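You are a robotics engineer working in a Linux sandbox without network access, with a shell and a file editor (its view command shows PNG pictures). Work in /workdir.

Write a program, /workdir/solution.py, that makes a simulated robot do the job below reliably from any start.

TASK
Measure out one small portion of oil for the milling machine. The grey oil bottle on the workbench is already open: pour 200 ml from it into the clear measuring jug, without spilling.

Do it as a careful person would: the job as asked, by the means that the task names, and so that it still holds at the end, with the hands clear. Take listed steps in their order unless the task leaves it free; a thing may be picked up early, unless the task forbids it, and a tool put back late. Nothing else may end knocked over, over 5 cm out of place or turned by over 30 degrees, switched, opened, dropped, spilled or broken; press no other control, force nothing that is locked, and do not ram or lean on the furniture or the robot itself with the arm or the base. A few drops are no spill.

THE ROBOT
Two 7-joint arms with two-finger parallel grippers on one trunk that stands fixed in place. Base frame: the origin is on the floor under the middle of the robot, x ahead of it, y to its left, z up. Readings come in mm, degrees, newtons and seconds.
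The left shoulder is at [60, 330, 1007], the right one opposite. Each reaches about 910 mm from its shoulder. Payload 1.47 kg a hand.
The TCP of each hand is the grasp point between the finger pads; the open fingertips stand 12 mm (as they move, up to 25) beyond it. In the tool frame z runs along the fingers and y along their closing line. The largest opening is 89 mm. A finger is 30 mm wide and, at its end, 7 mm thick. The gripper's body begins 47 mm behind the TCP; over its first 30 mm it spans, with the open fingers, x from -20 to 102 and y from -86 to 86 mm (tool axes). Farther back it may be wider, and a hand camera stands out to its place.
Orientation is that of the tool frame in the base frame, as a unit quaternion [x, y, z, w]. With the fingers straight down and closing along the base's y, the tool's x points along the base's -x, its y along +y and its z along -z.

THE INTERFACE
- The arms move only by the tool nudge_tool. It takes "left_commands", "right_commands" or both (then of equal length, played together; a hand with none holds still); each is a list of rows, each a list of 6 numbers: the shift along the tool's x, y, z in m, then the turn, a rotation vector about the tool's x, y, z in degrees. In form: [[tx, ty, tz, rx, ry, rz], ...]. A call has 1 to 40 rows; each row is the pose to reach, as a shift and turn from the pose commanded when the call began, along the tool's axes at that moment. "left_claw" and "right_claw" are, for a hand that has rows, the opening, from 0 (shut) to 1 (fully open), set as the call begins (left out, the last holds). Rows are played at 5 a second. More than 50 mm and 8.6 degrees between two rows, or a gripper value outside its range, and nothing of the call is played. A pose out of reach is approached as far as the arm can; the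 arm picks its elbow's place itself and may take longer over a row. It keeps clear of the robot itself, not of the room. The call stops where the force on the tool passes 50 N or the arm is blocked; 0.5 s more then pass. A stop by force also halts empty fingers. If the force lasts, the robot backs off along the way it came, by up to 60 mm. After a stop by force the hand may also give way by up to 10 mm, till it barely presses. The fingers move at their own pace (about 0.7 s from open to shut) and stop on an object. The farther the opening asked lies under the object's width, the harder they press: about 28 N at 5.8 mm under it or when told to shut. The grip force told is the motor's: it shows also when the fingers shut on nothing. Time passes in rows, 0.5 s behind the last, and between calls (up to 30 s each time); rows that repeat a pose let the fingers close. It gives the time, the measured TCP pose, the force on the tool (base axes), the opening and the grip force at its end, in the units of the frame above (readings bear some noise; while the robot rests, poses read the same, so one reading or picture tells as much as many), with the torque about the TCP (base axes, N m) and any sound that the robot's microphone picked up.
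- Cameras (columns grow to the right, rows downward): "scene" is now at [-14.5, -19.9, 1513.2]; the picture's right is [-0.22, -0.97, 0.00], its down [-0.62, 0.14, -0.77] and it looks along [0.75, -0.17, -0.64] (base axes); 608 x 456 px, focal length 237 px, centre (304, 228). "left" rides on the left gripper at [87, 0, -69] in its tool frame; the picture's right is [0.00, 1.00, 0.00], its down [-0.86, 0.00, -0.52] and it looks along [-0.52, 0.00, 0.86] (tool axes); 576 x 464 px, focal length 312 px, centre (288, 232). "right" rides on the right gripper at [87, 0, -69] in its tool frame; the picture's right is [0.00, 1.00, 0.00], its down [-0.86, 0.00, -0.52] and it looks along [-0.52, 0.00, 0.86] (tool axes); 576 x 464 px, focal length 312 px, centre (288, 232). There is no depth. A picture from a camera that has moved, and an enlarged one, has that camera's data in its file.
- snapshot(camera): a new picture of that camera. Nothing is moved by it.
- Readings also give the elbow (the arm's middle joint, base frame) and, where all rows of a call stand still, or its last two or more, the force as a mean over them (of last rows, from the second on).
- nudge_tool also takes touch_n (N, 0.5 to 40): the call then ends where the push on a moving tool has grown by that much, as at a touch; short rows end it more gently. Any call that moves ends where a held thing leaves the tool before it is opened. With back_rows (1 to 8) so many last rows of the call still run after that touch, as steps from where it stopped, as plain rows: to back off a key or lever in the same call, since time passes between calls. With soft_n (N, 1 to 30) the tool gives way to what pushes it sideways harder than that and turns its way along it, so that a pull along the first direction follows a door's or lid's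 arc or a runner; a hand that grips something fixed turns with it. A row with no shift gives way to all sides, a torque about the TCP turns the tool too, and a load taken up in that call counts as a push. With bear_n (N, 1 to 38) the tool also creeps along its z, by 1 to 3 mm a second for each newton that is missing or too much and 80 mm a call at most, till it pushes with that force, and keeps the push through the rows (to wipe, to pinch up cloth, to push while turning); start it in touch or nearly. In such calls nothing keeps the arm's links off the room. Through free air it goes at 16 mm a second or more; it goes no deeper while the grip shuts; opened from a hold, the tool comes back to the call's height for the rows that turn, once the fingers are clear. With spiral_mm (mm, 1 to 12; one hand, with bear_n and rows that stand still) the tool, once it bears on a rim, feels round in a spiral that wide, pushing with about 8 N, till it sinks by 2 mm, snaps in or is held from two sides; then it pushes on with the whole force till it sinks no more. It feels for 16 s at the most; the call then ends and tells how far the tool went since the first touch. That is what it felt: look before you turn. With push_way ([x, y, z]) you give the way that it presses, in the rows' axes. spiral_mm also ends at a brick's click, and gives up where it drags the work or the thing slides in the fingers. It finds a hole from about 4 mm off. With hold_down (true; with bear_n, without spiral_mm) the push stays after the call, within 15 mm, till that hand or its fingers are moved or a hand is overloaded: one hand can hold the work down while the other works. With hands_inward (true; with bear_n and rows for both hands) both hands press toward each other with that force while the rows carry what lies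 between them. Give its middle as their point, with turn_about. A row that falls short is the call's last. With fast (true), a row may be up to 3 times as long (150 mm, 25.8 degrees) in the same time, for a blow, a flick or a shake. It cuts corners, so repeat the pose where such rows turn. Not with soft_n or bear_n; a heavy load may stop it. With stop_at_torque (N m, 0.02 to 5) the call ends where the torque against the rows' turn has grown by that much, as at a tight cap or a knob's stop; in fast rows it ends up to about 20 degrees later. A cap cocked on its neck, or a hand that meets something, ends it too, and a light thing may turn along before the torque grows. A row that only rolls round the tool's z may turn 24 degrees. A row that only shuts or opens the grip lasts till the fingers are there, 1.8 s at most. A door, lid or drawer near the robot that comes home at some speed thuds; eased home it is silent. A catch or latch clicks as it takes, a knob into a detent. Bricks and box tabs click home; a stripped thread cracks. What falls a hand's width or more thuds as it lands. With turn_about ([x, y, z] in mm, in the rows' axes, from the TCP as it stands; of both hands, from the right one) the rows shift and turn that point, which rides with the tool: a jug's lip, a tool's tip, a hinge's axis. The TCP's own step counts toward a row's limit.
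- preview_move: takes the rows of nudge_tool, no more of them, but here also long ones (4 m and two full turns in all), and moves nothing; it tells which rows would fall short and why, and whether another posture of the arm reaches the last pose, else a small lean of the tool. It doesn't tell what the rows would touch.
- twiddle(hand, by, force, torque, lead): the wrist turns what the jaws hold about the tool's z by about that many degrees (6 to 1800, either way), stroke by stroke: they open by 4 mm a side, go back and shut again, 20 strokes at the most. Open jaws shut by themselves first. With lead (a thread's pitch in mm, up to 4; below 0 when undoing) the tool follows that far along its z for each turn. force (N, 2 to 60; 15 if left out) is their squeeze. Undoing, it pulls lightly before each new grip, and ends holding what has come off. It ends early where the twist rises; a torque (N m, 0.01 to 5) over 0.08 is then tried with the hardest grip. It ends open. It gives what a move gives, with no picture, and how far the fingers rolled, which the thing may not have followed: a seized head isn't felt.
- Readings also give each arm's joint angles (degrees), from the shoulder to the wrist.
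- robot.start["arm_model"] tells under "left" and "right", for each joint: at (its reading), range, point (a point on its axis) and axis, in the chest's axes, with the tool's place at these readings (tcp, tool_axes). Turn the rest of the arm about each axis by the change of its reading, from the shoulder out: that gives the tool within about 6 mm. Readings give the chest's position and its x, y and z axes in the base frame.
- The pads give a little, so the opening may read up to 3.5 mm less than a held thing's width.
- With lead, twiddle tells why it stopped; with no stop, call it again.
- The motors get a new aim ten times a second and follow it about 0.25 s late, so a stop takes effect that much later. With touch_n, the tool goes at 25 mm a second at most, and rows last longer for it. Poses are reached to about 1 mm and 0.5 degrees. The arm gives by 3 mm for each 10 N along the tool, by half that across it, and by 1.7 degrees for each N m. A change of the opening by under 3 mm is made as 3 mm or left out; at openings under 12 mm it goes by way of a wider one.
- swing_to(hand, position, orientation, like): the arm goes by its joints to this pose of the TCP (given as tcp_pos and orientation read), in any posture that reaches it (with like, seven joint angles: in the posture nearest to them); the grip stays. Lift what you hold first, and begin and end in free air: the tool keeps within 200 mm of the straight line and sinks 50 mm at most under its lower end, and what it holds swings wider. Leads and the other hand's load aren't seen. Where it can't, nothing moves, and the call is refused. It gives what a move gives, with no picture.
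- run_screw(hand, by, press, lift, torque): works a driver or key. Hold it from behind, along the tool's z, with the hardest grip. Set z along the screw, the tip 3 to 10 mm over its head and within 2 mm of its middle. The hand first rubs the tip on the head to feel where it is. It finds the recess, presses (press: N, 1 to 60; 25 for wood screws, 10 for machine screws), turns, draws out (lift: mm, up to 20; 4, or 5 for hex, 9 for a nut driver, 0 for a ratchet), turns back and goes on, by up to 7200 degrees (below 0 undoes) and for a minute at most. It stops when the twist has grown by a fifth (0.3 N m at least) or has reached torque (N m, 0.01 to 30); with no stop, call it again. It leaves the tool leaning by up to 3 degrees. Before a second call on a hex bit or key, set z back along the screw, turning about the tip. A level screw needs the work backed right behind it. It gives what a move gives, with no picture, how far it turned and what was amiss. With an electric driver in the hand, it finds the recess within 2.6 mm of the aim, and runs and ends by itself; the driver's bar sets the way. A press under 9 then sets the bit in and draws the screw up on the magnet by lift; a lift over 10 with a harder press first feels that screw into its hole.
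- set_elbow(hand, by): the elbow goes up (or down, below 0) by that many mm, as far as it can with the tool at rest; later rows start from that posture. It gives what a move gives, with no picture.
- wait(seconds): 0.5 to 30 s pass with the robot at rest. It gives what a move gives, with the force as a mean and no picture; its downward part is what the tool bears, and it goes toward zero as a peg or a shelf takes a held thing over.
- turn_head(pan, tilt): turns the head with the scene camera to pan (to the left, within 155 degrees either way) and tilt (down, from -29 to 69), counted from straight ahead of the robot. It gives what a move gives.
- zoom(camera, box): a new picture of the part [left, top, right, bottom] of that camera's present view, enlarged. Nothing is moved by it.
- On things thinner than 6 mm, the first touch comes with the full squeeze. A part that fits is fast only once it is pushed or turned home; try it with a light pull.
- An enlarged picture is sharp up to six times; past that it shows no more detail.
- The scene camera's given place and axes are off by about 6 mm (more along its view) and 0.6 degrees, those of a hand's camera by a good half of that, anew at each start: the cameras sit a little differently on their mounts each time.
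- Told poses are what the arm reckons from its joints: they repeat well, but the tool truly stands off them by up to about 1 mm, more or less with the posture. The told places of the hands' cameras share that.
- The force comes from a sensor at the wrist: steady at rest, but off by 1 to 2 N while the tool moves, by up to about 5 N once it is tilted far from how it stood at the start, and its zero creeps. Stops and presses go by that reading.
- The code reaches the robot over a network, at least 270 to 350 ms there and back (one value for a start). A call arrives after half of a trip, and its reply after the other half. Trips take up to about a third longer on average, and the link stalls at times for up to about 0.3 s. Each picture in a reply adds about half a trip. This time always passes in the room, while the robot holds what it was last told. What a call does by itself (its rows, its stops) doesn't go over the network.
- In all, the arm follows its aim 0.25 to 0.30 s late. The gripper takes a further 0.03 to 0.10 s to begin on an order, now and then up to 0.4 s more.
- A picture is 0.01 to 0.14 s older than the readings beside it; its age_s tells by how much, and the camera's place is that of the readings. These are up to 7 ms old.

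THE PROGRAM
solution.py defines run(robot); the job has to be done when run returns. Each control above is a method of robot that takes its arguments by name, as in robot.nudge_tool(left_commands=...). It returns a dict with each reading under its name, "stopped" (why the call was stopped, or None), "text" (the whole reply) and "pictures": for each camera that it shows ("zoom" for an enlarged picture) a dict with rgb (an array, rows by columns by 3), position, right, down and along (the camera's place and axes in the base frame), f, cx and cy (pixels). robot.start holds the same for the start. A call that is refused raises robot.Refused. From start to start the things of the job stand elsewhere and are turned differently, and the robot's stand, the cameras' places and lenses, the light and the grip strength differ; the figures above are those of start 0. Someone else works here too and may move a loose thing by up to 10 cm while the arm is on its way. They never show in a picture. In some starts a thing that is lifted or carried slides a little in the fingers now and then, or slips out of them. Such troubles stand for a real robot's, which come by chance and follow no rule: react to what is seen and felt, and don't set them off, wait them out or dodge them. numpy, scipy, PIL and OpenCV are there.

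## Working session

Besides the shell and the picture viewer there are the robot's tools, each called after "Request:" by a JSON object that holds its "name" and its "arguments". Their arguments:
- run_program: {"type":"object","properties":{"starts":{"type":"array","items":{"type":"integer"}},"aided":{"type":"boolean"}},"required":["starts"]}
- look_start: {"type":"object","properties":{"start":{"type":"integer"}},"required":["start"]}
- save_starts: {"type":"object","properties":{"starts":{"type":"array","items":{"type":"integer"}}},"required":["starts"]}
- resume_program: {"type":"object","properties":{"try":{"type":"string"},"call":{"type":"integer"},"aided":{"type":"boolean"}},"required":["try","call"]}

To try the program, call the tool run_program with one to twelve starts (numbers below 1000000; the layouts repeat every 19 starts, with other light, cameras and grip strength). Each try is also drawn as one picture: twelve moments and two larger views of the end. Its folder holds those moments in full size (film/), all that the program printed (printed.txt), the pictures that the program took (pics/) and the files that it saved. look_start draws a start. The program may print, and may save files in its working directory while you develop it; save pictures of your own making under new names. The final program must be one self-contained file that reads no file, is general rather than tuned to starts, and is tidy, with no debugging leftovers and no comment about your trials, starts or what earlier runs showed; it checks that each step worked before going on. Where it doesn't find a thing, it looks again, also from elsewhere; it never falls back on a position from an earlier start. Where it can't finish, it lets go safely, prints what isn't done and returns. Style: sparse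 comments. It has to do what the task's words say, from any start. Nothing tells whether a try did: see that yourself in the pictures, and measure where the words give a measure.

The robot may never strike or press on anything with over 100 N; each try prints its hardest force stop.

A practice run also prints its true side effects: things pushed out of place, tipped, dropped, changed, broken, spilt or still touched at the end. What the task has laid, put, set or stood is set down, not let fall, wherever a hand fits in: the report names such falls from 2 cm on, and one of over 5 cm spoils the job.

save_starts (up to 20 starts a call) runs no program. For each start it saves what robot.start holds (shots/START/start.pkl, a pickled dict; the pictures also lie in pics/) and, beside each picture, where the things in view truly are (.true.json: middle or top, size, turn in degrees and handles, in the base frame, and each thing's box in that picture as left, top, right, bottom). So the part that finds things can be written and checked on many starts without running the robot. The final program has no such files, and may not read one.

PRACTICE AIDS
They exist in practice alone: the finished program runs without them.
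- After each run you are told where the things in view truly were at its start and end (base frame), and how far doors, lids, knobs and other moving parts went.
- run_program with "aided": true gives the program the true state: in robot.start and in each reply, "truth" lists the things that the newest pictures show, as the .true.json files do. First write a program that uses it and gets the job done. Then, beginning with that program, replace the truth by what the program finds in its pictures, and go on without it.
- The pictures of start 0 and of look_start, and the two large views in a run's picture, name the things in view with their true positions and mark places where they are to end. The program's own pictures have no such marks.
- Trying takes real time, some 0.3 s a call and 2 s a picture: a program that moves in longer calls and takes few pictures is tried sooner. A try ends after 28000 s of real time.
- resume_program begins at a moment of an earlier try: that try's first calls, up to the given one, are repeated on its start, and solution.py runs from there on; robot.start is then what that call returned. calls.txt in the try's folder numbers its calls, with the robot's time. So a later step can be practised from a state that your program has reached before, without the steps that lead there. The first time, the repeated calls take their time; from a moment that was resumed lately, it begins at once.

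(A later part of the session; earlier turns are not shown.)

```bash
cd /workdir/dev; ls; wc -l p*.py; cat mk.sh; cat p3_things.py
```

```text
b1.py
base.py
c1.py
cal.pkl
data.py
dry.py
exp1.py
exp10.py
exp11.py
exp12.py
exp13.py
exp2.py
exp20.py
exp21.py
exp22.py
exp23.py
exp24.py
exp25.py
exp3.py
exp4.py
exp5.py
exp6.py
exp7.py
exp8.py
exp9.py
faults.py
fitb.py
fl1.py
fl2.py
hooks.py
j1.py
j2.py
j3.py
k2.py
kin0.py
lib.py
m1.py
m2.py
m3.py
m4.py
m5.py
mk.sh
old
p1_base.py
p2_vis.py
p3_things.py
p4_room.py
p5_arm.py
p6_plan.py
p7_job.py
res.py
rooms.pkl
rooms2.pkl
rv.py
st1.py
t1.py
t10.py
t11.py
t12.py
t2.py
t3.py
t4.py
t5.py
t6.py
t7.py
t8.py
t9.py
trk.py
u.py
vis.py
x1.py
x2.py
x3.py
x4.py
x5.py
xh.py
y1.py
y2.py
y3.py
y4.py
y5.py
y6.py
z1.py
z10.py
z11.py
z12.py
z13.py
z14.py
z15.py
z16.py
z17.py
z18.py
z19.py
z2.py
z20.py
z21.py
z22.py
z23.py
z3.py
z4.py
z5.py
z6.py
z7.py
z8.py
z9.py
   94 p1_base.py
  161 p2_vis.py
  213 p3_things.py
   92 p4_room.py
  157 p5_arm.py
  212 p6_plan.py
  494 p7_job.py
 1423 total
#!/bin/bash
cd /workdir/dev; cat p1_base.py p2_vis.py p3_things.py p4_room.py p5_arm.py p6_plan.py p7_job.py "$@" > ../solution.py; python -m py_compile ../solution.py


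# ---------------------------------------------------------------- the bottle: x along its width, z up from its foot

def loft(rings):
    t = np.linspace(0, 2 * np.pi, 48, endpoint=False)
    c, s = np.cos(t), np.sin(t)
    return np.vstack([np.c_[a * np.sign(c) * np.abs(c) ** (2 / e), b * np.sign(s) * np.abs(s) ** (2 / e), z + 0 * t]
                      for z, a, b, e in rings])


# Height, half width, half thickness and squareness.
BOTTLE_RINGS = np.array([[0, 54, 25, 4.3], [6, 57.5, 27.5, 4.3], [148, 58, 28, 4.3], [160, 52, 26, 3.5],
                         [170, 41, 24.5, 2.6], [180, 31, 22.5, 2.5], [190, 18.5, 19, 2], [195, 16.5, 16.5, 2],
                         [210, 16, 16, 2]])
BOTTLE_PARTS = loft(BOTTLE_RINGS[:7]), loft(BOTTLE_RINGS[6:])
BOTTLE_CORE = np.array([[x, 0, z] for x in (-38, 0, 38) for z in range(20, 150, 25)]
                       + [[0, 0, 165], [0, 0, 185]], float)
LIP = np.array([0.0, -16, 210])


def outline(view, T, step):
    """Points of the bottle on its silhouette, and the outward normals in the picture."""
    hulls, points, normals = [], [], []
    for part in BOTTLE_PARTS:
        uv = view.pixel(placed(T, part))
        i = cv2.convexHull(uv.astype(np.float32), returnPoints=False)[:, 0]
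        side = np.roll(uv[i], -1, axis=0) - uv[i]
        hulls.append((part[i], uv[i], unit(np.c_[side[:, 1], -side[:, 0]] + 1e-9)))
    for (X, _, normal), (_, corners, outward) in zip(hulls, hulls[::-1]):
        X = np.r_[X, X[:1]]
        along = np.r_[0, np.cumsum(np.linalg.norm(np.diff(X, axis=0), axis=1))]
        s = np.arange(0, along[-1], step)
        P = np.stack([np.interp(s, along, X[:, k]) for k in range(3)], axis=1)
        open_air = ((view.pixel(placed(T, P))[:, None] - corners) * outward).sum(axis=2).max(axis=1) > 0.5
        points.append(P[open_air])
        normals.append(normal[np.searchsorted(along, s, "right") - 1][open_air])
    return np.concatenate(points), np.concatenate(normals)


def fit_bottle(views, T, spread, reaches=(9, 5, 3)):
    """Moves the bottle's pose onto its edges; gives it with the share of the outline that was found."""
    x, free = np.zeros(6), np.flatnonzero(spread)
    for reach in reaches:
        found, looked = [], 0
        for v in views:
            now = T @ twist(x)
            X, n = outline(v, now, 5)
            scale = v.scale(now[:3, 3] + 110 * now[:3, 2])
            t = np.arange(-reach * scale - 3.5, reach * scale + 3.6, 0.25)
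            line = v.pixel(placed(now, X))[:, None] + t[:, None] * n[:, None]
            total = np.cumsum(pick(v.greyness, line), axis=1)
            drop = (2 * total[:, 14:-14] - total[:, :-28] - total[:, 28:]) / 14
            seen = pick(v.free, line).min(axis=1) > 250
            ok = seen & (drop.max(axis=1) > 0.3)
            found.append((v, X[ok], n[ok], line[np.arange(len(X)), drop.argmax(axis=1) + 14][ok], scale))
            looked += seen.sum()

        def misses(y):
            x[free] = y
            return np.concatenate([((edge - v.pixel(placed(T @ twist(x), X))) * n).sum(axis=1) / scale
                                   for v, X, n, edge, scale in found])

        def misfit(y):
            e = misses(y)
            return np.r_[e / np.sqrt(1 + (3 * e / reach) ** 2) / 3, y / np.array(spread)[free]]

        hits = np.abs(misses(least_squares(misfit, x[free], max_nfev=12).x)) < 2.5
    return T @ twist(x), hits.sum() / max(looked, 60)


def bottle_score(views, T, shifts, band):
    """How well the outline parts grey from not grey, for each shift of the pose."""
    total, count = 0, 0
    for v in views:
        X, n = outline(v, T, 12)
        uv = v.pixel(placed(T, X) + shifts[:, None])
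        across = band * v.scale(T[:3, 3] + 110 * T[:3, 2]) * n
        seen = (pick(v.free, uv - across) > 250) & (pick(v.free, uv + across) > 250)
        total = total + ((pick(v.greyness, uv - across) - pick(v.greyness, uv + across)) * seen).sum(axis=1)
        count = count + seen.sum(axis=1)
    return total / (count + 20)


def find_bottle(views, level, near=None):
    """The pose of the bottle standing on the bench, or None."""
    if near is None:
        feet = grid(np.arange(400, 1050, 8), np.arange(-650, 650, 8), level)
    else:
        feet = grid(np.arange(-140, 141, 8), np.arange(-140, 141, 8), 0) + [near[0, 3], near[1, 3], level]
    probes = [(s, z, 0.6, 1) for s in (-18, 18) for z in range(15, 170, 30)] + [(0, 185, 0.6, 1), (0, 203, 0.6, 1)]
    probes += [(s, z, 0.4, -0.6) for s in (-75, 75) for z in range(15, 220, 40)]
    score = 0
    for v in views:
        side = unit(np.cross(feet - v.eye, UP))
        for s, z, middle, weight in probes:
            P = feet + s * side + z * UP
            score = score + weight * (v.sample(v.greyness, P) - middle) * v.sees(P)
    shifts = grid(np.arange(-36, 37, 6), np.arange(-36, 37, 6), 0).reshape(-1, 3)
    guesses = []
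    for i in summits(score, 3, 5):
        for yaw in range(0, 180, 12):
            scores = bottle_score(views, standing(feet[i], yaw), shifts, 5)
            guesses.append((scores.max(), standing(feet[i] + shifts[scores.argmax()], yaw)))
    guesses.sort(key=lambda g: -g[0])
    T, share = max((fit_bottle(views, T, (30, 30, 0, 0, 0, 30)) for _, T in guesses[:3]), key=lambda f: f[1])
    return T if share > 0.4 and filled_with_grey(views, T) else None


def filled_with_grey(views, T):
    core = placed(T, BOTTLE_CORE)
    values = np.concatenate([v.sample(v.greyness, core)[v.sees(core)] for v in views])
    return len(values) > 5 and values.mean() > 0.55


def edge_strength(view, bottles, band):
    """How much of the outline and the mouth's rim lies on edges in the picture, for each of some similar poses."""
    T = bottles[len(bottles) // 2]
    X, n = outline(view, T, 5)
    rim = 15.5 * flat(np.arange(0, 360, 10)) + LIP[2] * UP
    around = view.pixel(placed(T, np.roll(rim, 1, axis=0))) - view.pixel(placed(T, np.roll(rim, -1, axis=0)))
    X, n = np.r_[X[X[:, 2] < 208], rim], np.r_[n[X[:, 2] < 208], unit(around[:, ::-1] * [1, -1])]
    uv, across = view.pixel(placed(bottles, X)), band * view.scale(T[:3, 3] + 160 * T[:3, 2]) * n
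    step = np.abs(pick(view.log, uv + across) - pick(view.log, uv - across)).max(axis=2)
    seen = pick(view.free, uv) > 250
    return (np.minimum(step / 0.2, 1) * seen).sum(axis=1) / (seen.sum(axis=1) + 15)


# ---------------------------------------------------------------- the jug: its scale faces -x, its spout +y

JUG_HEIGHT = 143.0
MARK_HEIGHTS = np.array([3.3, 19.6, 35.3, 50.5, 65.2, 79.4, 93.1, 106.3, 119.1])
MARK_ML = 125.0 * np.arange(9)
# How well the scale has to agree with a picture.
FAINT, READABLE, CLEAR = 0.5, 0.7, 0.8


def jug_wall(angle, z, inset=0.0):
    angle, z = np.broadcast_arrays(angle, z)
    return (51 + 0.056 * z - inset)[..., None] * flat(angle) + z[..., None] * UP


def printed_scale(step):
    """Points on the jug's wall around its scale, and how much ink each has."""
    angle, z = np.meshgrid(np.arange(150, 208, step), np.arange(10, 130, step))
    ink = np.zeros(z.shape, np.float32)

    def stroke(first, last, height, thick):
        return (np.clip((np.minimum(angle - first, last - angle)) / step + 0.5, 0, 1)
                * np.clip((thick / 2 - np.abs(z - height)) / step + 0.5, 0, 1))

    for k, height in enumerate(MARK_HEIGHTS[1:]):
        ink += stroke(157.6, 175.4 if k % 2 else 167.7, height, 1.1)
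        if k % 2:
            ink += 0.55 * (stroke(177.8, 201, height, 4.8) if k == 7 else stroke(177.8, 191, height, 6))
    return jug_wall(angle, z), ink


def scale_score(view, jugs):
    """How much redder the marks are than the wall between them, for many poses of the jug."""
    heights = MARK_HEIGHTS[1:]
    angle = np.r_[[163] * 8, [171] * 4, [181] * 4, [188] * 4]
    z = np.r_[heights, np.tile(heights[1::2], 3)]
    ink = np.clip(blur(view.ink, 1.0 * view.scale(jugs[len(jugs) // 2, :3, 3])), 0, 0.08)
    on, below, above = [view.sample(ink, placed(jugs, jug_wall(angle, z + dz))) for dz in (0, -7, 7)]
    return (on - np.maximum(below, above)).mean(axis=1)


def jugs_around(spots, yaw):
    """Poses of jugs whose numbers stand over these spots."""
    return standing(spots.reshape(-1, 3) + 54 * flat(yaw), yaw)


def jug_guesses(view, level, count):
    spots = grid(np.arange(400, 1000, 3), np.arange(-600, 600, 4), level + 3)
    score = np.max([scale_score(view, jugs_around(spots, yaw)) for yaw in (-30, 0, 30)], axis=0)
    return [standing(spots[i] + [54, 0, 0], 0) for i in summits(score.reshape(spots.shape[:2]), count, 25)]


def fit_jug(view, T, level):
    """Moves the jug's pose onto its printed scale; gives it with how well they agree."""
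    def lean(x):
        return shifted(T @ twist(np.r_[0, 0, 0, x[3:]]), x[:3])

    def agreement(x, sigma):
        seen = view.sample(view.ink, placed(lean(x), wall))
        seen = blur(np.clip(seen, -0.1, 0.5).astype(np.float32), sigma)
        drawn = blur(ink, np.hypot(sigma, 1))
        return [unit((a - blur(a, 8)).ravel() + 1e-9) for a in (seen, drawn)]

    def misfit(x, sigma):
        seen, drawn = agreement(x, sigma)
        J = lean(x)
        return np.r_[40 * (seen - drawn), (J[2, 3] - level - 3) / 1.5, J[:2, 2] / 0.03]

    wall, ink = printed_scale(0.7)
    x = np.zeros(6)
    for sigma in (3, 1):
        x = least_squares(misfit, x, args=(sigma,), max_nfev=10,
                          jac=lambda x, s: np.transpose([(misfit(x + e, s) - misfit(x - e, s)) / 0.4
                                                         for e in 0.2 * np.eye(6)])).x
    return lean(x), float(np.dot(*agreement(x, 1)))


def find_jug(view, level, near):
    """The likeliest pose of the jug in an enlarged picture, and how well its scale agrees."""
    spots = grid(np.arange(-150, 151, 2.5), np.arange(-150, 151, 3), 0) + [near[0, 3] - 54, near[1, 3], level + 3]
    jugs = np.concatenate([jugs_around(spots, yaw) for yaw in range(-60, 61, 15)])
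    T = jugs[scale_score(view, jugs).argmax()]
    # The scale looks much the same when it is shifted by a mark or two.
    marks = placed(T, jug_wall(180, MARK_HEIGHTS[2:7]))
    shifts = view.on_plane(view.pixel(marks), marks[2, 2]) - marks[2]
    return max((fit_jug(view, shifted(T, shift), level) for shift in shifts), key=lambda fit: fit[1])
```

```bash
cd /workdir/dev; cat p7_job.py
```

```text
# ---------------------------------------------------------------- the oil

# What the bottle can hold at each tilt.
TILTS = np.array([50, 60, 65, 70, 73, 76, 79, 91, 96, 105])
CAPACITY_ML = np.array([990, 950, 920, 874, 835, 778, 687, 142, -30, -200])
# The stream weakens by a factor of e for each FADE_ML that has left, and runs on for a while after the stop.
FADE_ML, AFTERFLOW_S = 110.0, 0.8
# How much more than is missing the tilt has to release, for the pour to take about POUR_S.
MISSING_ML, SURPLUS_ML, POUR_S = (10, 30, 80, 200), (0, 25, 50, 90), 4.7
# The oil's colour fades out this far under the edge of its surface.
PALE_EDGE = 0.3
PUDDLE_ML = 30.0


def tilt_keeping(ml):
    return float(np.interp(-ml, -CAPACITY_ML, TILTS))


def seconds_left(before, volumes, every):
    """How long the stream needs to reach the target, from evenly timed readings."""
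    start, goal, y = (np.exp(np.divide(ml, FADE_ML)) for ml in (before, TARGET_ML, volumes[-6:]))
    t = every * (np.arange(len(y)) - (len(y) - 1) / 2)
    rate = max((t @ y + 0.3 * (goal - start) / POUR_S) / (t @ t + 0.3), 0.01)
    return (goal - y.mean()) / rate - t[-1]


def oil_in(jug, view):
    """The volume in the jug, from the far edge of the oil's surface; a puddle counts as a little."""
    away = jug[:3, 3] - view.eye
    arc = np.degrees(np.arctan2(away[1], away[0])) + np.linspace(-55, 55, 45)
    z = np.arange(-2, 70, 0.25)
    wall = jug[:3, 3] + jug_wall(arc, z[:, None], 3.0) + z[:, None, None] * (jug[:3, 2] - UP)
    blue = view.sample(view.log[..., 2], wall)
    step = ndimage.gaussian_filter1d(np.median(blue[8:] - blue[:-8], axis=1), 1.5)
    k = 1 + step[1:-1].argmax()
    floor = placed(jug, jug_wall(np.arange(0, 360, 10), 4.0, np.arange(10, 50, 5)[:, None]))
    puddle = PUDDLE_ML * (view.sample(view.tint, floor)[..., 1] - view.wood[1] > 0.15).mean()
    if step[k] < 0.15:
        return puddle
    return max(puddle, np.interp(z[k + 4] + 0.25 * peak(step[k - 1:k + 2]) + PALE_EDGE, MARK_HEIGHTS, MARK_ML))


# ---------------------------------------------------------------- the job

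HOME = {"right": (pose(aim(10, 35), [480, -400, 1250]), [5, -40, 0, 130, 0, 40, 0]),
        "left": (pose(aim(-10, 35), [480, 320, 1250]), [12, -40, 0, 130, 0, 40, 0])}
POURING_ATTEMPTS, ATTEMPTS = 11, 14


class JugAmiss(Setback):
    """The jug has to be looked at afresh."""


class Hold:
    """The bottle in a hand; between the pads it may slip down, slip outward and pitch."""

    def __init__(self, arm, grasp):
        self.arm, self.grasp, self.slip = arm, grasp, np.zeros(3)
        self.held = np.linalg.inv(grasp.tool)

    def bottle(self):
        return self.arm.at @ self.held

    def tilt(self):
        return np.degrees(np.arccos(min(self.bottle()[2, 2], 1)))

    def insecure(self):
        return np.any(np.abs(self.slip) > [8 if self.grasp.by_neck else 36, 16, 14])

    def helds(self, slips):
        down, out, pitch = slips.T
        slides = pose(np.eye(3), np.outer(out, flat(self.grasp.heading)) - np.outer(down, UP))
        return pose(rot([0, 1, 0], pitch), np.zeros(3)) @ np.linalg.inv(self.grasp.tool) @ slides

    def match(self, views, slips, band):
        bottles, aside = self.arm.at @ self.helds(slips), 1.5 * band * self.arm.at[:3, 1]
        each = [[edge_strength(v, shifted(bottles, k * aside), band) for k in (-1, 0, 1)] for v in views]
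        return np.max(each, axis=1).mean(axis=0) - 0.015 * np.sqrt(np.abs(slips - self.slip) @ [1, 2, 3])

    def track(self, views):
        coarse = [lattice([down], range(-4, 25, 4), range(-18, 19, 3)) for down in range(0, 100, 4)]
        scores = np.concatenate([self.match(views, slips, 2) for slips in coarse])
        seeds = np.r_[[self.slip], np.concatenate(coarse)[np.argsort(-scores)[:3]]]
        fine = seeds[:, None] + lattice(range(-4, 5), range(-3, 4), range(-2, 3))
        scores = np.concatenate([self.match(views, slips, 1.1) for slips in fine])
        if scores.max() > 0.38:
            self.slip = np.concatenate(fine)[scores.argmax()]
            self.held = self.helds(self.slip[None])[0]

    def move(self, bottles):
        path = bottles @ np.linalg.inv(self.held)
        self.arm.go(np.r_[line(self.arm.T, path[0], 35, 8), path[1:]])


class Eyes:
    def __init__(self, robot, arms):
        self.robot, self.arms = robot, arms
        self.mounts, self.wood, self.latest = {}, {}, {}

    def view(self, pic, camera):
        view = View(pic, camera, self.mounts.get(camera, np.zeros(6)), self.wood.get(camera))
        for arm in self.arms.values():
            if arm.name != camera:
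                view.hide(*arm.chain.balls(arm.q, arm.width < 70))
        return view

    def snap(self, camera):
        self.latest[camera] = self.view(self.robot.snapshot(camera=camera)["pictures"][camera], camera)
        return self.latest[camera]

    def zoom(self, at, half, camera="scene"):
        """An enlarged view of what lies within about half mm of a point."""
        whole = self.latest[camera]
        size = np.array(whole.rgb.shape[1::-1])
        box = size * np.clip(2 * half * whole.scale(at) / size[1], 1 / 6, 1)
        corner = np.clip(whole.pixel(at) - box / 2, 0, size - box)
        reply = self.robot.zoom(camera=camera, box=np.r_[corner, corner + box].round().astype(int).tolist())
        return self.view(reply["pictures"]["zoom"], camera)

    def tune(self, views, others):
        """Calibrates the cameras on the views, corrects the others as well, and gives the bench's height."""
        level, self.mounts = calibrate(views, 880.0)
        for v in views + others:
            v.seat(self.mounts[v.camera])
        self.wood = {v.camera: wood_tint(v, level) for v in views}
        for v in views + others:
            v.wood = self.wood[v.camera]
        return level


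class Job:
    def __init__(self, robot):
        self.robot = robot
        self.arms = {name: Arm(robot, name) for name in HOME}
        self.eyes = Eyes(robot, self.arms)
        self.room = self.plan = self.bottle = self.origin = None
        self.hold = self.reach = self.spout = None
        self.content = self.marks = None
        self.tilt, self.poured, self.look_s = 0.0, 0.0, 0.5
        self.measured = self.tidy = False

    # ------------------------------------------------------------ looking

    def hover(self, ahead, inward):
        """Moves both hands to an offset from their resting places."""
        goals = {arm: shifted(HOME[arm.name][0], [ahead, side * dy, 0])
                 for arm, side, dy in zip(self.arms.values(), (1, -1), inward)}
        count = int(max(gap(arm.T, T)[0] for arm, T in goals.items()) / 45) + 1
        reply = self.robot.nudge_tool(**{f"{arm.name}_commands": arm.rows(blend(arm.T, T, shares(count)))
                                         for arm, T in goals.items()})
        for arm, T in goals.items():
            arm.note(reply)
            arm.T = arm.at if arm.stopped else T
        if reply["stopped"]:
            raise Setback(f"the arms were held up ({reply['stopped']})")

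    def seek_jug(self, first, level, bottle):
        def views():
            yield first
            for y in (300, -350):
                yield self.eyes.zoom(np.array([720, y, level]), 330)
            for name in ("left", "right"):
                yield self.eyes.snap(name)

        best, most = None, FAINT
        for view in views():
            for guess in jug_guesses(view, level, 3) if best is None else [best]:
                jug, match = find_jug(self.eyes.zoom(guess[:3, 3] + 70 * UP, 125, view.camera), level, guess)
                if match > CLEAR:
                    return jug
                if match > most:
                    best, most = jug, match
        if best is not None:
            return best
        if self.room and off_bottle(bottle, np.linspace(first.eye, self.room.jug[:3, 3] + 60 * UP, 60)).min() < 50:
            return self.room.jug  # Behind the bottle for now; it is looked at again before any oil runs.
        raise Setback("the jug isn't seen")

    def survey(self, attempt):
        """Finds the bench, the bottle, the jug and all that is in the way; each attempt looks from elsewhere."""
        eyes, aside = self.eyes, (0, 1, -1)[attempt % 3]
        hands = []
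        for ahead, inward in ((0, (0, 60)), (70, (0, 60)), (70, (200, 230)), (0, (200, 230))):
            self.hover(ahead, np.array(inward) + [30 * aside, -30 * aside])
            hands.append([eyes.snap(name) for name in self.arms])
        self.hover(0, (0, 0))
        self.robot.turn_head(pan=-3 + 6 * aside, tilt=38)
        head = eyes.snap("scene")
        middle = eyes.zoom(np.array([720, -20 + 50 * aside, 930]), 330)
        close = [] if self.bottle is None else [self.bottle_view()]
        views = [middle, *hands[0], *hands[2]]
        level = eyes.tune(views, [head, *hands[1], *hands[3], *close])
        bottle = find_bottle(views + close, level)
        if bottle is None:
            raise Setback("no standing bottle is seen")
        clouds = [stereo(a, b, level) for near, far in ((0, 1), (3, 2)) for a, b in zip(hands[near], hands[far])]
        room = Room(clouds, views + [head], level, bottle, self.seek_jug(middle, level, bottle))
        if bottle[0, 3] < room.front - 10:
            raise Setback("no bottle is seen on the bench")
        self.room, self.plan, self.bottle = room, Planner(self.arms, room, head.eye), bottle

    def bottle_view(self):
        return self.eyes.zoom(self.bottle[:3, 3] + 110 * UP, 200)

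    def watch_bottle(self, arm, refine=True):
        """Checks that the bottle still stands where it was seen."""
        views = [self.eyes.snap(arm.name), self.bottle_view()]
        T, share = fit_bottle(views, self.bottle, (10, 10, 0, 0, 0, 10))
        far, turn = gap(T, self.bottle)
        if share < 0.3 or far > 12 or turn > 10:
            found = find_bottle(views, self.room.level, self.bottle)
            self.bottle = self.bottle if found is None else found
            raise Setback("the bottle isn't where it was")
        if refine:
            self.bottle = T

    def jug_view(self):
        return self.eyes.zoom(self.room.jug[:3, 3] + 110 * UP, 125)

    def watch_jug(self):
        """Checks that the jug stands where it was seen; gives the picture, or None where the jug is hidden."""
        room, view = self.room, self.jug_view()
        T, match = fit_jug(view, room.jug, room.level)
        if match < CLEAR:
            around = self.eyes.zoom(room.jug[:3, 3] + 70 * UP, 125 if match > FAINT else 200)
            found, better = find_jug(around, room.level, room.jug)
            if better > match + 0.06:
                T, match, view = found, better, around
        if match > FAINT and gap(T, room.jug)[0] > (8 if match > READABLE else 20):
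            room.jug = T
            raise JugAmiss("the jug isn't where it was")
        if match > CLEAR:
            room.jug = T
        return view if match > READABLE else None

    def watch_hold(self):
        hold = self.hold
        hold.track([self.eyes.zoom(placed(hold.bottle(), LIP[None])[0] - 60 * UP, 150), self.eyes.snap(hold.arm.name)])

    # ------------------------------------------------------------ handling

    def swing(self, arm, T, like):
        *via, like = self.plan.swing_way(arm, like, self.bottle) if self.plan else [like]
        for q in via:
            arm.swing(arm.chain.forward(q[None])[0][0], q)
        arm.swing(T, like)

    def park(self, arm):
        T, like = HOME[arm.name]
        like = arm.chain.solve(T, np.array([like], float), 20)[0][0]
        if gap(arm.T, T)[0] > 3 or np.abs(arm.q - like).max() > 30:
            self.swing(arm, T, like)

    def take(self, arm, grasp, posture):
        arm.failed.append(posture)  # Until the fingers have closed on the bottle.
        self.swing(arm, self.bottle @ grasp.above, posture)
        self.reach = arm, grasp, self.bottle
        for stage, mm in ((grasp.before, 35), (grasp.way_in[-3], 35), (grasp.tool, 14)):
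            self.watch_bottle(arm)
            arm.go(line(arm.T, self.bottle @ stage, mm))
        self.watch_bottle(arm, refine=False)
        arm.rest(0.8)
        unladen = arm.force[2]
        arm.grip(0)
        if abs(arm.width - grasp.width) > 6:
            raise Setback("the fingers didn't close on the bottle")
        arm.failed.pop()
        self.origin = self.bottle if self.origin is None else self.origin
        self.hold = Hold(arm, grasp)
        self.hold.move(line(self.bottle, shifted(self.bottle, LIFT * UP), 5))
        arm.rest(1.2)
        if unladen - arm.force[2] < 1.5:
            self.set_down()
            raise Setback("the bottle didn't come up")
        self.check_hold()

    def check_hold(self):
        """Follows the bottle's slips; after a long one, stands it on the bench so that it is taken afresh."""
        self.watch_hold()
        x, _, z = self.hold.bottle()[:3, 3] - self.room.level * UP
        if z > 7 and not self.hold.insecure():
            return
        if self.spout and self.tilt > 0:
            self.tip(0, 4)
            self.watch_hold()
        elif z > LIFT + 15 or x < self.room.front + 30:
            return
        self.set_down()
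        raise Setback("the bottle has slipped in the fingers")

    def carry(self, bottle):
        hold = self.hold
        self.spout = None
        for leg in self.plan.route(hold.arm, bottle @ np.linalg.inv(hold.held), hold.held):
            hold.move(leg)
            self.check_hold()
            self.watch_jug()

    def set_down(self):
        """Lowers the bottle until it stands, lets go and withdraws."""
        hold, arm = self.hold, self.hold.arm
        now = hold.bottle()
        spot = standing([now[0, 3], now[1, 3], self.room.level], yaw_of(now))
        arm.play(line(arm.T, shifted(spot, -16 * UP) @ np.linalg.inv(hold.held), 1.2), touch_n=3)
        if not arm.stopped:
            raise Setback("the bottle didn't meet the bench")
        self.bottle = spot
        self.let_go()

    def put_down(self, spot):
        arm = self.hold.arm
        self.carry(shifted(self.plan.landing(arm, self.hold.grasp, spot), LIFT * UP))
        self.set_down()
        self.watch_bottle(arm)
        self.park(arm)

    def let_go(self):
        """Opens the hand and takes it out the way it went in."""
        if self.hold:
            arm, grasp = self.hold.arm, self.hold.grasp
            upright = rot(UP, yaw_of(self.hold.bottle()))
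            self.reach = arm, grasp, pose(upright, arm.T[:3, 3] - upright @ grasp.tool[:3, 3])
        arm, grasp, bottle = self.reach
        self.hold = self.reach = self.spout = None
        arm.grip(1)
        way = bottle @ grasp.way_in
        nearest = int(np.argmin([gap(T, arm.T)[0] for T in way]))
        arm.play(line(arm.T, way[min(nearest, 3)], 30))
        arm.go(line(arm.T, shifted(arm.T, (way[0, 2, 3] - arm.T[2, 3]) * UP), 30))

    def move_bottle(self, spots, costs):
        arm, grasp, posture, spot = self.plan.transfer(self.bottle, spots, costs)
        self.take(arm, grasp, posture)
        self.watch_jug()
        self.put_down(spot)

    # ------------------------------------------------------------ pouring

    def tip(self, tilt, step):
        """Tilts the bottle over the jug, by at most step degrees a row."""
        tilts = self.tilt + (tilt - self.tilt) * shares(int(abs(tilt - self.tilt) / step) + 1)
        self.hold.move(np.array([pouring(*self.spout, t) for t in tilts]) @ self.hold.grasp.facing)
        self.tilt = tilt

    def right_bottle(self):
        """Tilts the bottle back, from wherever the pour stands, until no oil can run."""
        self.tilt = self.hold.tilt()
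        if self.spout and self.tilt > 46:
            self.tip(45, 5)

    def bring_to_jug(self):
        hold = self.hold
        self.watch_jug()
        cost, heading = self.plan.rate_pours(hold.arm, hold.arm.T, hold.held @ hold.grasp.facing, hold.arm.q)
        if cost == np.inf:
            raise Setback("the jug can't be reached with this hold")
        self.carry(pouring(self.room.jug, heading, 0) @ hold.grasp.facing)
        self.spout, self.tilt = (self.room.jug, heading), 0.0
        self.tip(45, 3.5)
        self.check_hold()
        view = self.watch_jug()
        if view is None:
            raise Setback("the jug is hidden")
        self.marks, self.poured = scale_score(view, self.room.jug[None])[0], oil_in(self.room.jug, view)

    def read(self):
        """The volume in the jug, whose marks must show about as clearly as they did."""
        view = self.jug_view()
        if scale_score(view, self.room.jug[None])[0] < 0.55 * self.marks:
            raise JugAmiss("the jug isn't under the bottle")
        self.poured = oil_in(self.room.jug, view)
        return self.poured

    def gauge(self):
        """Tilts in small steps until the first drops land, which tells how full the bottle is."""
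        times = []
        for kept in range(850, 200, -30):
            self.tip(tilt_keeping(kept), 2.5)
            times.append(self.hold.arm.time)
            if self.read() > 3:
                self.content = np.interp(self.hold.tilt(), TILTS, CAPACITY_ML) + min(4 * (self.poured - 5), 130)
                if len(times) > 2:
                    self.look_s = 0.55 * (np.median(np.diff(times)) - 0.7)
                return
        raise Setback("no oil comes")

    def dose(self):
        """Pours what is missing in one brisk go, and tilts back in time for the afterflow."""
        kept = self.content - TARGET_ML - np.interp(TARGET_ML - self.poured, MISSING_ML, SURPLUS_ML)
        for _ in range(4):
            before, volumes, left = self.poured, [], POUR_S
            self.tip(tilt_keeping(kept), 2.5)
            while len(volumes) < 4 or (len(volumes) < 14 and left < POUR_S + 0.8):
                volumes.append(self.read())
                left = seconds_left(before, volumes, self.look_s)
                spare = left - self.look_s - AFTERFLOW_S
                if spare < self.look_s or volumes[-1] > TARGET_ML - 8:
                    time.sleep(np.clip(spare, 0, self.look_s))
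                    self.tip(self.tilt - 24, 6.1)
                    self.hold.arm.rest(3)
                    self.read()
                    return
            if max(volumes) <= PUDDLE_ML:
                self.content -= 50
                raise JugAmiss("no level is seen in the jug")
            kept -= np.clip(FADE_ML * np.log(left / POUR_S), 10, 60)
        raise Setback("too little oil comes")

    def pour(self):
        for _ in range(5):
            try:
                if self.spout is None:
                    self.bring_to_jug()
                if self.content is None:
                    self.gauge()
                if self.poured < TARGET_ML - 14:
                    self.dose()
            except JugAmiss:
                self.right_bottle()
                self.spout = None
                continue
            if self.poured >= TARGET_ML - 14:
                self.measured = True
                for tilt in (45, 0):
                    self.tip(tilt, 4)
                    self.check_hold()
                return
        raise Setback("the portion isn't measured out yet")

    # ------------------------------------------------------------ the whole

    def clear(self):
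        """Puts down what is held and takes the hands away."""
        if self.hold:
            self.hold.arm.rest(1)
            if self.hold.arm.width > self.hold.grasp.width - 8:
                self.right_bottle()
                self.watch_hold()
                self.put_down(self.bottle)
        if self.hold or self.reach:
            self.let_go()
        for arm in self.arms.values():
            self.park(arm)

    def work(self, attempt):
        self.clear()
        self.survey(attempt)
        if not self.measured and attempt < POURING_ATTEMPTS:
            hold = self.plan.pouring_hold(self.bottle)
            if hold is None:
                self.move_bottle(*self.plan.free_spots(self.bottle))
                hold = self.plan.pouring_hold(self.bottle)
            if hold is None:
                raise Setback("the bottle can't be held for pouring")
            self.take(self.arms["left"], *hold)
            self.pour()
            self.put_down(self.bottle)
        if gap(self.bottle, self.origin)[0] > 20 or abs(wrap(yaw_of(self.bottle) - yaw_of(self.origin), 180)) > 15:
            if self.plan.room_for(self.origin) > 5:
                self.move_bottle(self.origin[None], np.zeros(1))
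        self.tidy = True

    def give_up(self):
        """Stands the bottle on the bench, where it came from or else where it is."""
        for step in (self.clear, self.clear, lambda: self.hold and self.set_down(), self.clear):
            try:
                step()
            except (Setback, self.robot.Refused):
                pass

    def report(self):
        if not self.measured:
            print(f"Not done: only about {self.poured:.0f} ml of oil are in the jug.")
        elif self.poured > TARGET_ML + 15:
            print(f"Not done well: about {self.poured:.0f} ml of oil are in the jug, which is too much.")
        else:
            print(f"Done: about {self.poured:.0f} ml of oil are in the jug.")
        if self.origin is not None and not self.tidy:
            print("Not done: the bottle may not be back in its place.")


def run(robot):
    job = Job(robot)
    for attempt in range(ATTEMPTS):
        try:
            job.work(attempt)
            break
        except (Setback, robot.Refused) as trouble:
            print(f"Setback: {trouble}.")
    else:
        job.give_up()
    job.report()
```

```bash
cd /workdir/dev; cat z23.py; cat rv.py; cat hooks.py; cat faults.py; cat z15.py; diff old/v044/p3_things.py p3_things.py; diff old/v044/p7_job.py p7_job.py
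```

```text
from rv import *
import time
for d in ('044_start105','037_start67','038_start86','043_start92','044_start112'):
    V=runviews(d); L=[l.split() for l in open(f'/workdir/runs/{d}/log.txt') if l.startswith(' fit_jug')]
    true=V[max(V)]['jug']; out=[]; t=time.process_time()
    ns=list(dict.fromkeys(int(l[1]) for l in L))[:22]
    for n in ns:
        v=mkview(V[n]); T,m=find_jug(v,880.,true); m0=fit_jug(v,true,880.)[1]
        out.append('%d:%.0f/%.2f/%.2f'%(n,gap(T,true)[0],m,m0))
    print(d,'%.1fs'%((time.process_time()-t)/len(ns)),' '.join(out))
import glob,pickle,sys,re
from u import *
for _f in ('p1_base','p2_vis','p3_things','p4_room','p5_arm','p6_plan','p7_job'): exec(compile(open(f'/workdir/dev/{_f}.py').read(),_f,'exec'))
class Rb: pass
def runviews(d):
    d='/workdir/runs/'+d
    M=pickle.load(open(d+'/views.pkl','rb')); fs=sorted(glob.glob(d+'/pics/*.png'))
    fs=[f for f in fs if not f.split('/')[-1].startswith('000_')]
    assert len(fs)==len(M),(len(fs),len(M))
    return {m['n']:dict(m,file=f) for m,f in zip(M,fs)}
_CH={}
def chain(n):
    if n not in _CH: _CH[n]=Chain(pickle.load(open('/workdir/shots/0/start.pkl','rb')),n)
    return _CH[n]
def mkview(m,hide=True):
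    v=View(load(m['file']),m['camera'],np.zeros(6) if m['mount'] is None else m['mount'],m['wood'])
    for n,(q,w,at) in m['q'].items():
        if n!=m['camera'] and hide: v.hide(*chain(n).balls(q,w<70))
    return v
def drawb(v,T,im=None,col=(0,255,0)):
    im=v.rgb.copy() if im is None else im
    X,n=outline(v,T,4)
    for u in v.pixel(placed(T,X)): cv2.circle(im,(int(np.clip(u[0],-99,999)),int(np.clip(u[1],-99,999))),1,col,-1)
    return im
def shade(v): return (v.rgb*np.where(v.free>0,1,0.6)[...,None]).astype(np.uint8)


# ---- development hooks
import pickle as _pk, time as _tm
_F = open("log.txt", "w")
np.set_printoptions(precision=1, suppress=True, linewidth=200)
def _log(*a):
    print(*[round(float(x), 2) if isinstance(x, (float, np.floating)) else x for x in a], file=_F, flush=True)
Job.log = staticmethod(_log)
_TRUTH = {}
_VIEWS = []
_NOW = {}
def _ps(T):
    return "None" if T is None else "[%.1f %.1f %.1f y%.1f t%.1f]" % (*T[:3, 3], yaw_of(T), np.degrees(np.arccos(min(T[2, 2], 1))))
class _Spy:
    def __init__(s, r): s.r = r; s.start = r.start; s.Refused = r.Refused; s.n = 0
    def __getattr__(s, name):
        def f(**k):
            s.n += 1
            r = getattr(s.r, name)(**k)
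            for t in r.get("truth") or []:
                key = (t["centre"], t.get("yaw"), t.get("tilt"))
                old = _TRUTH.get(t["name"]); _NOW[t["name"]] = key
                if t["name"] == "way oil bottle" and _JOB[0] and _JOB[0].hold: continue
                if old is None and ("bottle" in t["name"] or "jug" in t["name"]) or old is not None and (np.abs(np.array(old[0]) - key[0]).max() > 1.5 or abs((old[1] or 0) - (key[1] or 0)) > 1.5):
                    _log("   TRUTH", t["name"], key)
                _TRUTH[t["name"]] = key if old is None or np.abs(np.array(old[0]) - key[0]).max() > 1.5 or abs((old[1] or 0) - (key[1] or 0)) > 1.5 else old
            if name in ("nudge_tool", "swing_to", "wait"):
                for h in ("left", "right"):
                    if h + "_commands" in k and len(k) < 4 and not ("left_commands" in k and "right_commands" in k) or k.get("hand") == h:
                        _log("  #%d" % s.n, name, h, len(k.get(h + "_commands", [])), r["time"], np.array(r[h + "_tcp_pos"]), np.array(r[h + "_joint angles"]).round().astype(int), "F", np.array(r[h + "_wrist_force"]), "M", r[h + "_moment"], r[h + "_grip_width"], r["stopped"] or "", [l for l in r["text"].split("\n") if "sound" in l or "heard" in l] or "")
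            _SPY[0] = s.n
            return r
        return f
_SPY = [0]
def _wrap(cls, name, after):
    old = getattr(cls, name) if cls else globals()[name]
    def f(*a, **k):
        t = _tm.process_time(); r = old(*a, **k); after(r, a, _tm.process_time() - t); return r
    setattr(cls, name, f) if cls else globals().__setitem__(name, f)
def _keep(v, a, t):
    v.n = _SPY[0]
    _VIEWS.append(dict(n=v.n, camera=v.camera, mount=a[0].mounts.get(v.camera), wood=v.wood, q={k: (x.q, x.width, x.at) for k, x in a[0].arms.items()}, f=v.f, centre=v.centre,
                       jug=_JOB[0].room.jug if _JOB[0].room else None, bottle=_JOB[0].bottle, held=_JOB[0].hold and _JOB[0].hold.held, grasp=_JOB[0].hold and _JOB[0].hold.grasp.tool, tilt=_JOB[0].tilt, time=max(x.time for x in a[0].arms.values()), truth=_NOW.get("way oil bottle"), slip=_JOB[0].hold and _JOB[0].hold.slip, hand=_JOB[0].hold and _JOB[0].hold.arm.name, level=_JOB[0].room.level if _JOB[0].room else None))
    _pk.dump(_VIEWS, open("views.pkl", "wb"))
_JOB = [None]
_wrap(Job, "__init__", lambda r, a, t: _JOB.__setitem__(0, a[0]))
_wrap(Eyes, "view", _keep)
_wrap(Job, "survey", lambda r, a, t: (_log("survey", t, a[0].room.level, a[0].room.front, a[0].room.left, _ps(a[0].bottle), _ps(a[0].room.jug)), _pk.dump((a[0].room.__dict__, a[0].bottle), open("room%d.pkl" % a[1], "wb"))))
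_wrap(None, "fit_bottle", lambda r, a, t: len(a[0]) < 3 and _log(" fit_bottle", a[0][0].n, _ps(a[1]), "->", _ps(r[0]), r[1]))
_wrap(None, "fit_jug", lambda r, a, t: _log(" fit_jug", a[0].n, _ps(r[0]), r[1]))
_wrap(Job, "take", lambda r, a, t: _log("taken", a[1].name, "neck" if a[2].by_neck else "side", a[2].heading))
_wrap(Planner, "pouring_hold", lambda r, a, t: _log("pouring_hold", r is not None, t))
_wrap(Planner, "transfer", lambda r, a, t: _log("transfer", r[0].name, r[1].by_neck, _ps(r[3]), t))
_wrap(Hold, "track", lambda r, a, t: _log(" track", a[1][0].n, a[0].slip, t, (a[0].arm.at @ a[0].held @ [0, 0, 111.5, 1])[:3], _NOW.get("way oil bottle")))
_wrap(Job, "read", lambda r, a, t: _log("dose", a[0].hold.arm.time, a[0].tilt, a[0].content, r, a[0].look_s))
_wrap(None, "seconds_left", lambda r, a, t: _log("  left", r))
_wrap(Planner, "landing", lambda r, a, t: _log("landing", _ps(r), "asked", _ps(a[3]), t))
_wrap(Job, "report", lambda r, a, t: a[0].room and _log("final", oil_in(a[0].room.jug, a[0].jug_view())))
_init = Setback.__init__
Setback.__init__ = lambda s, m: (_init(s, m), _log("setback", m))[0]
_run = run
def run(robot):
    _run(_Spy(robot))


# ---- development: injected faults
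_DONE = set()
def _once(k):
    new = k not in _DONE
    _DONE.add(k)
    if new: _log("FAULT", k)
    return new
_survey = Job.survey
def _s(self, attempt):
    _survey(self, attempt)
    if _once("bottle"): self.bottle = shifted(self.bottle, [-30, -70, 0])
Job.survey = _s
_bring = Job.bring_to_jug
def _b(self):
    if _once("jug"): self.room.jug = shifted(self.room.jug, [-50, 60, 0])
    _bring(self)
Job.bring_to_jug = _b
_ins = Hold.insecure
Hold.insecure = lambda self: _ins(self) or bool(_JOB[0].spout and _JOB[0].tilt == 45 and _once("slip%d" % _JOB[0].measured))
import sys
from rv import *
from PIL import Image
ims=[]
for d in sorted(x.split('/')[-1] for x in glob.glob(f'/workdir/runs/{sys.argv[1]}_*')):
    V=runviews(d); L=[l.split() for l in open(f'/workdir/runs/{d}/calls.txt') if l[0].isdigit()]
    k=[int(l[0])+1 for l in L if l[3]=='wait' and int(l[0])+1 in V and V[int(l[0])+1]['tilt']>50][-1]
    m=V[k]; v=mkview(m); jug=m['jug']; ml=oil_in(jug,v)
    c=v.pixel(placed(jug,jug_wall(180,32)[None])[0]); s=v.scale(jug[:3,3]); h=int(36*s); S=440; Z=S/(2*h)
    x0,y0=int(c[0])-h,int(c[1])-h
    im=cv2.resize(np.ascontiguousarray(np.pad(v.rgb,((0,200),(0,200),(0,0)))[y0:y0+2*h,x0:x0+2*h]),(S,S),interpolation=cv2.INTER_CUBIC).astype(float)
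    im=np.clip(im*170/np.percentile(im,95),0,255).astype(np.uint8)
    for vol,col in ((150,(0,255,255)),(200,(0,255,0)),(250,(255,255,255))):
        z=np.interp(vol,MARK_ML,MARK_HEIGHTS)
        P=jug[:3,3]+jug_wall(np.arange(130,250,12),z,3.0)+z*(jug[:3,2]-UP)
        for u in (v.pixel(P)+0.5-[x0,y0])*Z: cv2.circle(im,(int(u[0]),int(u[1])),2,col,-1)
    cv2.putText(im,f'{d} {ml:.0f}',(5,20),0,0.7,(255,255,0),2); ims.append(im)
while len(ims)%4: ims.append(ims[0]*0)
Image.fromarray(np.vstack([np.hstack(ims[i:i+4]) for i in range(0,len(ims),4)])).save('/tmp/z15.png')
133a134,135
> # How well the scale has to agree with a picture.
> FAINT, READABLE, CLEAR = 0.5, 0.7, 0.8
204c206
<     """The pose of the jug from an enlarged picture, or None."""
---
>     """The likeliest pose of the jug in an enlarged picture, and how well its scale agrees."""
207,208c209,213
<     T, match = fit_jug(view, jugs[scale_score(view, jugs).argmax()], level)
<     return T if match > 0.5 else None
---
>     T = jugs[scale_score(view, jugs).argmax()]
>     # The scale looks much the same when it is shifted by a mark or two.
>     marks = placed(T, jug_wall(180, MARK_HEIGHTS[2:7]))
>     shifts = view.on_plane(view.pixel(marks), marks[2, 2]) - marks[2]
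>     return max((fit_jug(view, shifted(T, shift), level) for shift in shifts), key=lambda fit: fit[1])
13a14
> PUDDLE_ML = 30.0
38c39
<     puddle = 30 * (view.sample(view.tint, floor)[..., 1] - view.wood[1] > 0.15).mean()
---
>     puddle = PUDDLE_ML * (view.sample(view.tint, floor)[..., 1] - view.wood[1] > 0.15).mean()
51,52c52,53
< class JugMoved(Setback):
<     pass
---
> class JugAmiss(Setback):
>     """The jug has to be looked at afresh."""
165a167
>         best, most = None, FAINT
167,169c169,171
<             for guess in jug_guesses(view, level, 3):
<                 jug = find_jug(self.eyes.zoom(guess[:3, 3] + 70 * UP, 125, view.camera), level, guess)
<                 if jug is not None:
---
>             for guess in jug_guesses(view, level, 3) if best is None else [best]:
>                 jug, match = find_jug(self.eyes.zoom(guess[:3, 3] + 70 * UP, 125, view.camera), level, guess)
>                 if match > CLEAR:
170a173,176
>                 if match > most:
>                     best, most = jug, match
>         if best is not None:
>             return best
220,222c226,231
<         if match < 0.5:
<             T = find_jug(self.eyes.zoom(room.jug[:3, 3] + 70 * UP, 200), room.level, room.jug)
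<         if T is not None and gap(T, room.jug)[0] > (8 if match > 0.7 else 20):
---
>         if match < CLEAR:
>             around = self.eyes.zoom(room.jug[:3, 3] + 70 * UP, 125 if match > FAINT else 200)
>             found, better = find_jug(around, room.level, room.jug)
>             if better > match + 0.06:
>                 T, match, view = found, better, around
>         if match > FAINT and gap(T, room.jug)[0] > (8 if match > READABLE else 20):
224,225c233,234
<             raise JugMoved("the jug has been moved")
<         if match > 0.78:
---
>             raise JugAmiss("the jug isn't where it was")
>         if match > CLEAR:
227c236
<         return view if match > 0.7 else None
---
>         return view if match > READABLE else None
363c372
<             raise JugMoved("the jug isn't under the bottle")
---
>             raise JugAmiss("the jug isn't under the bottle")
395a405,407
>             if max(volumes) <= PUDDLE_ML:
>                 self.content -= 50
>                 raise JugAmiss("no level is seen in the jug")
408c420
<             except JugMoved:
---
>             except JugAmiss:
```

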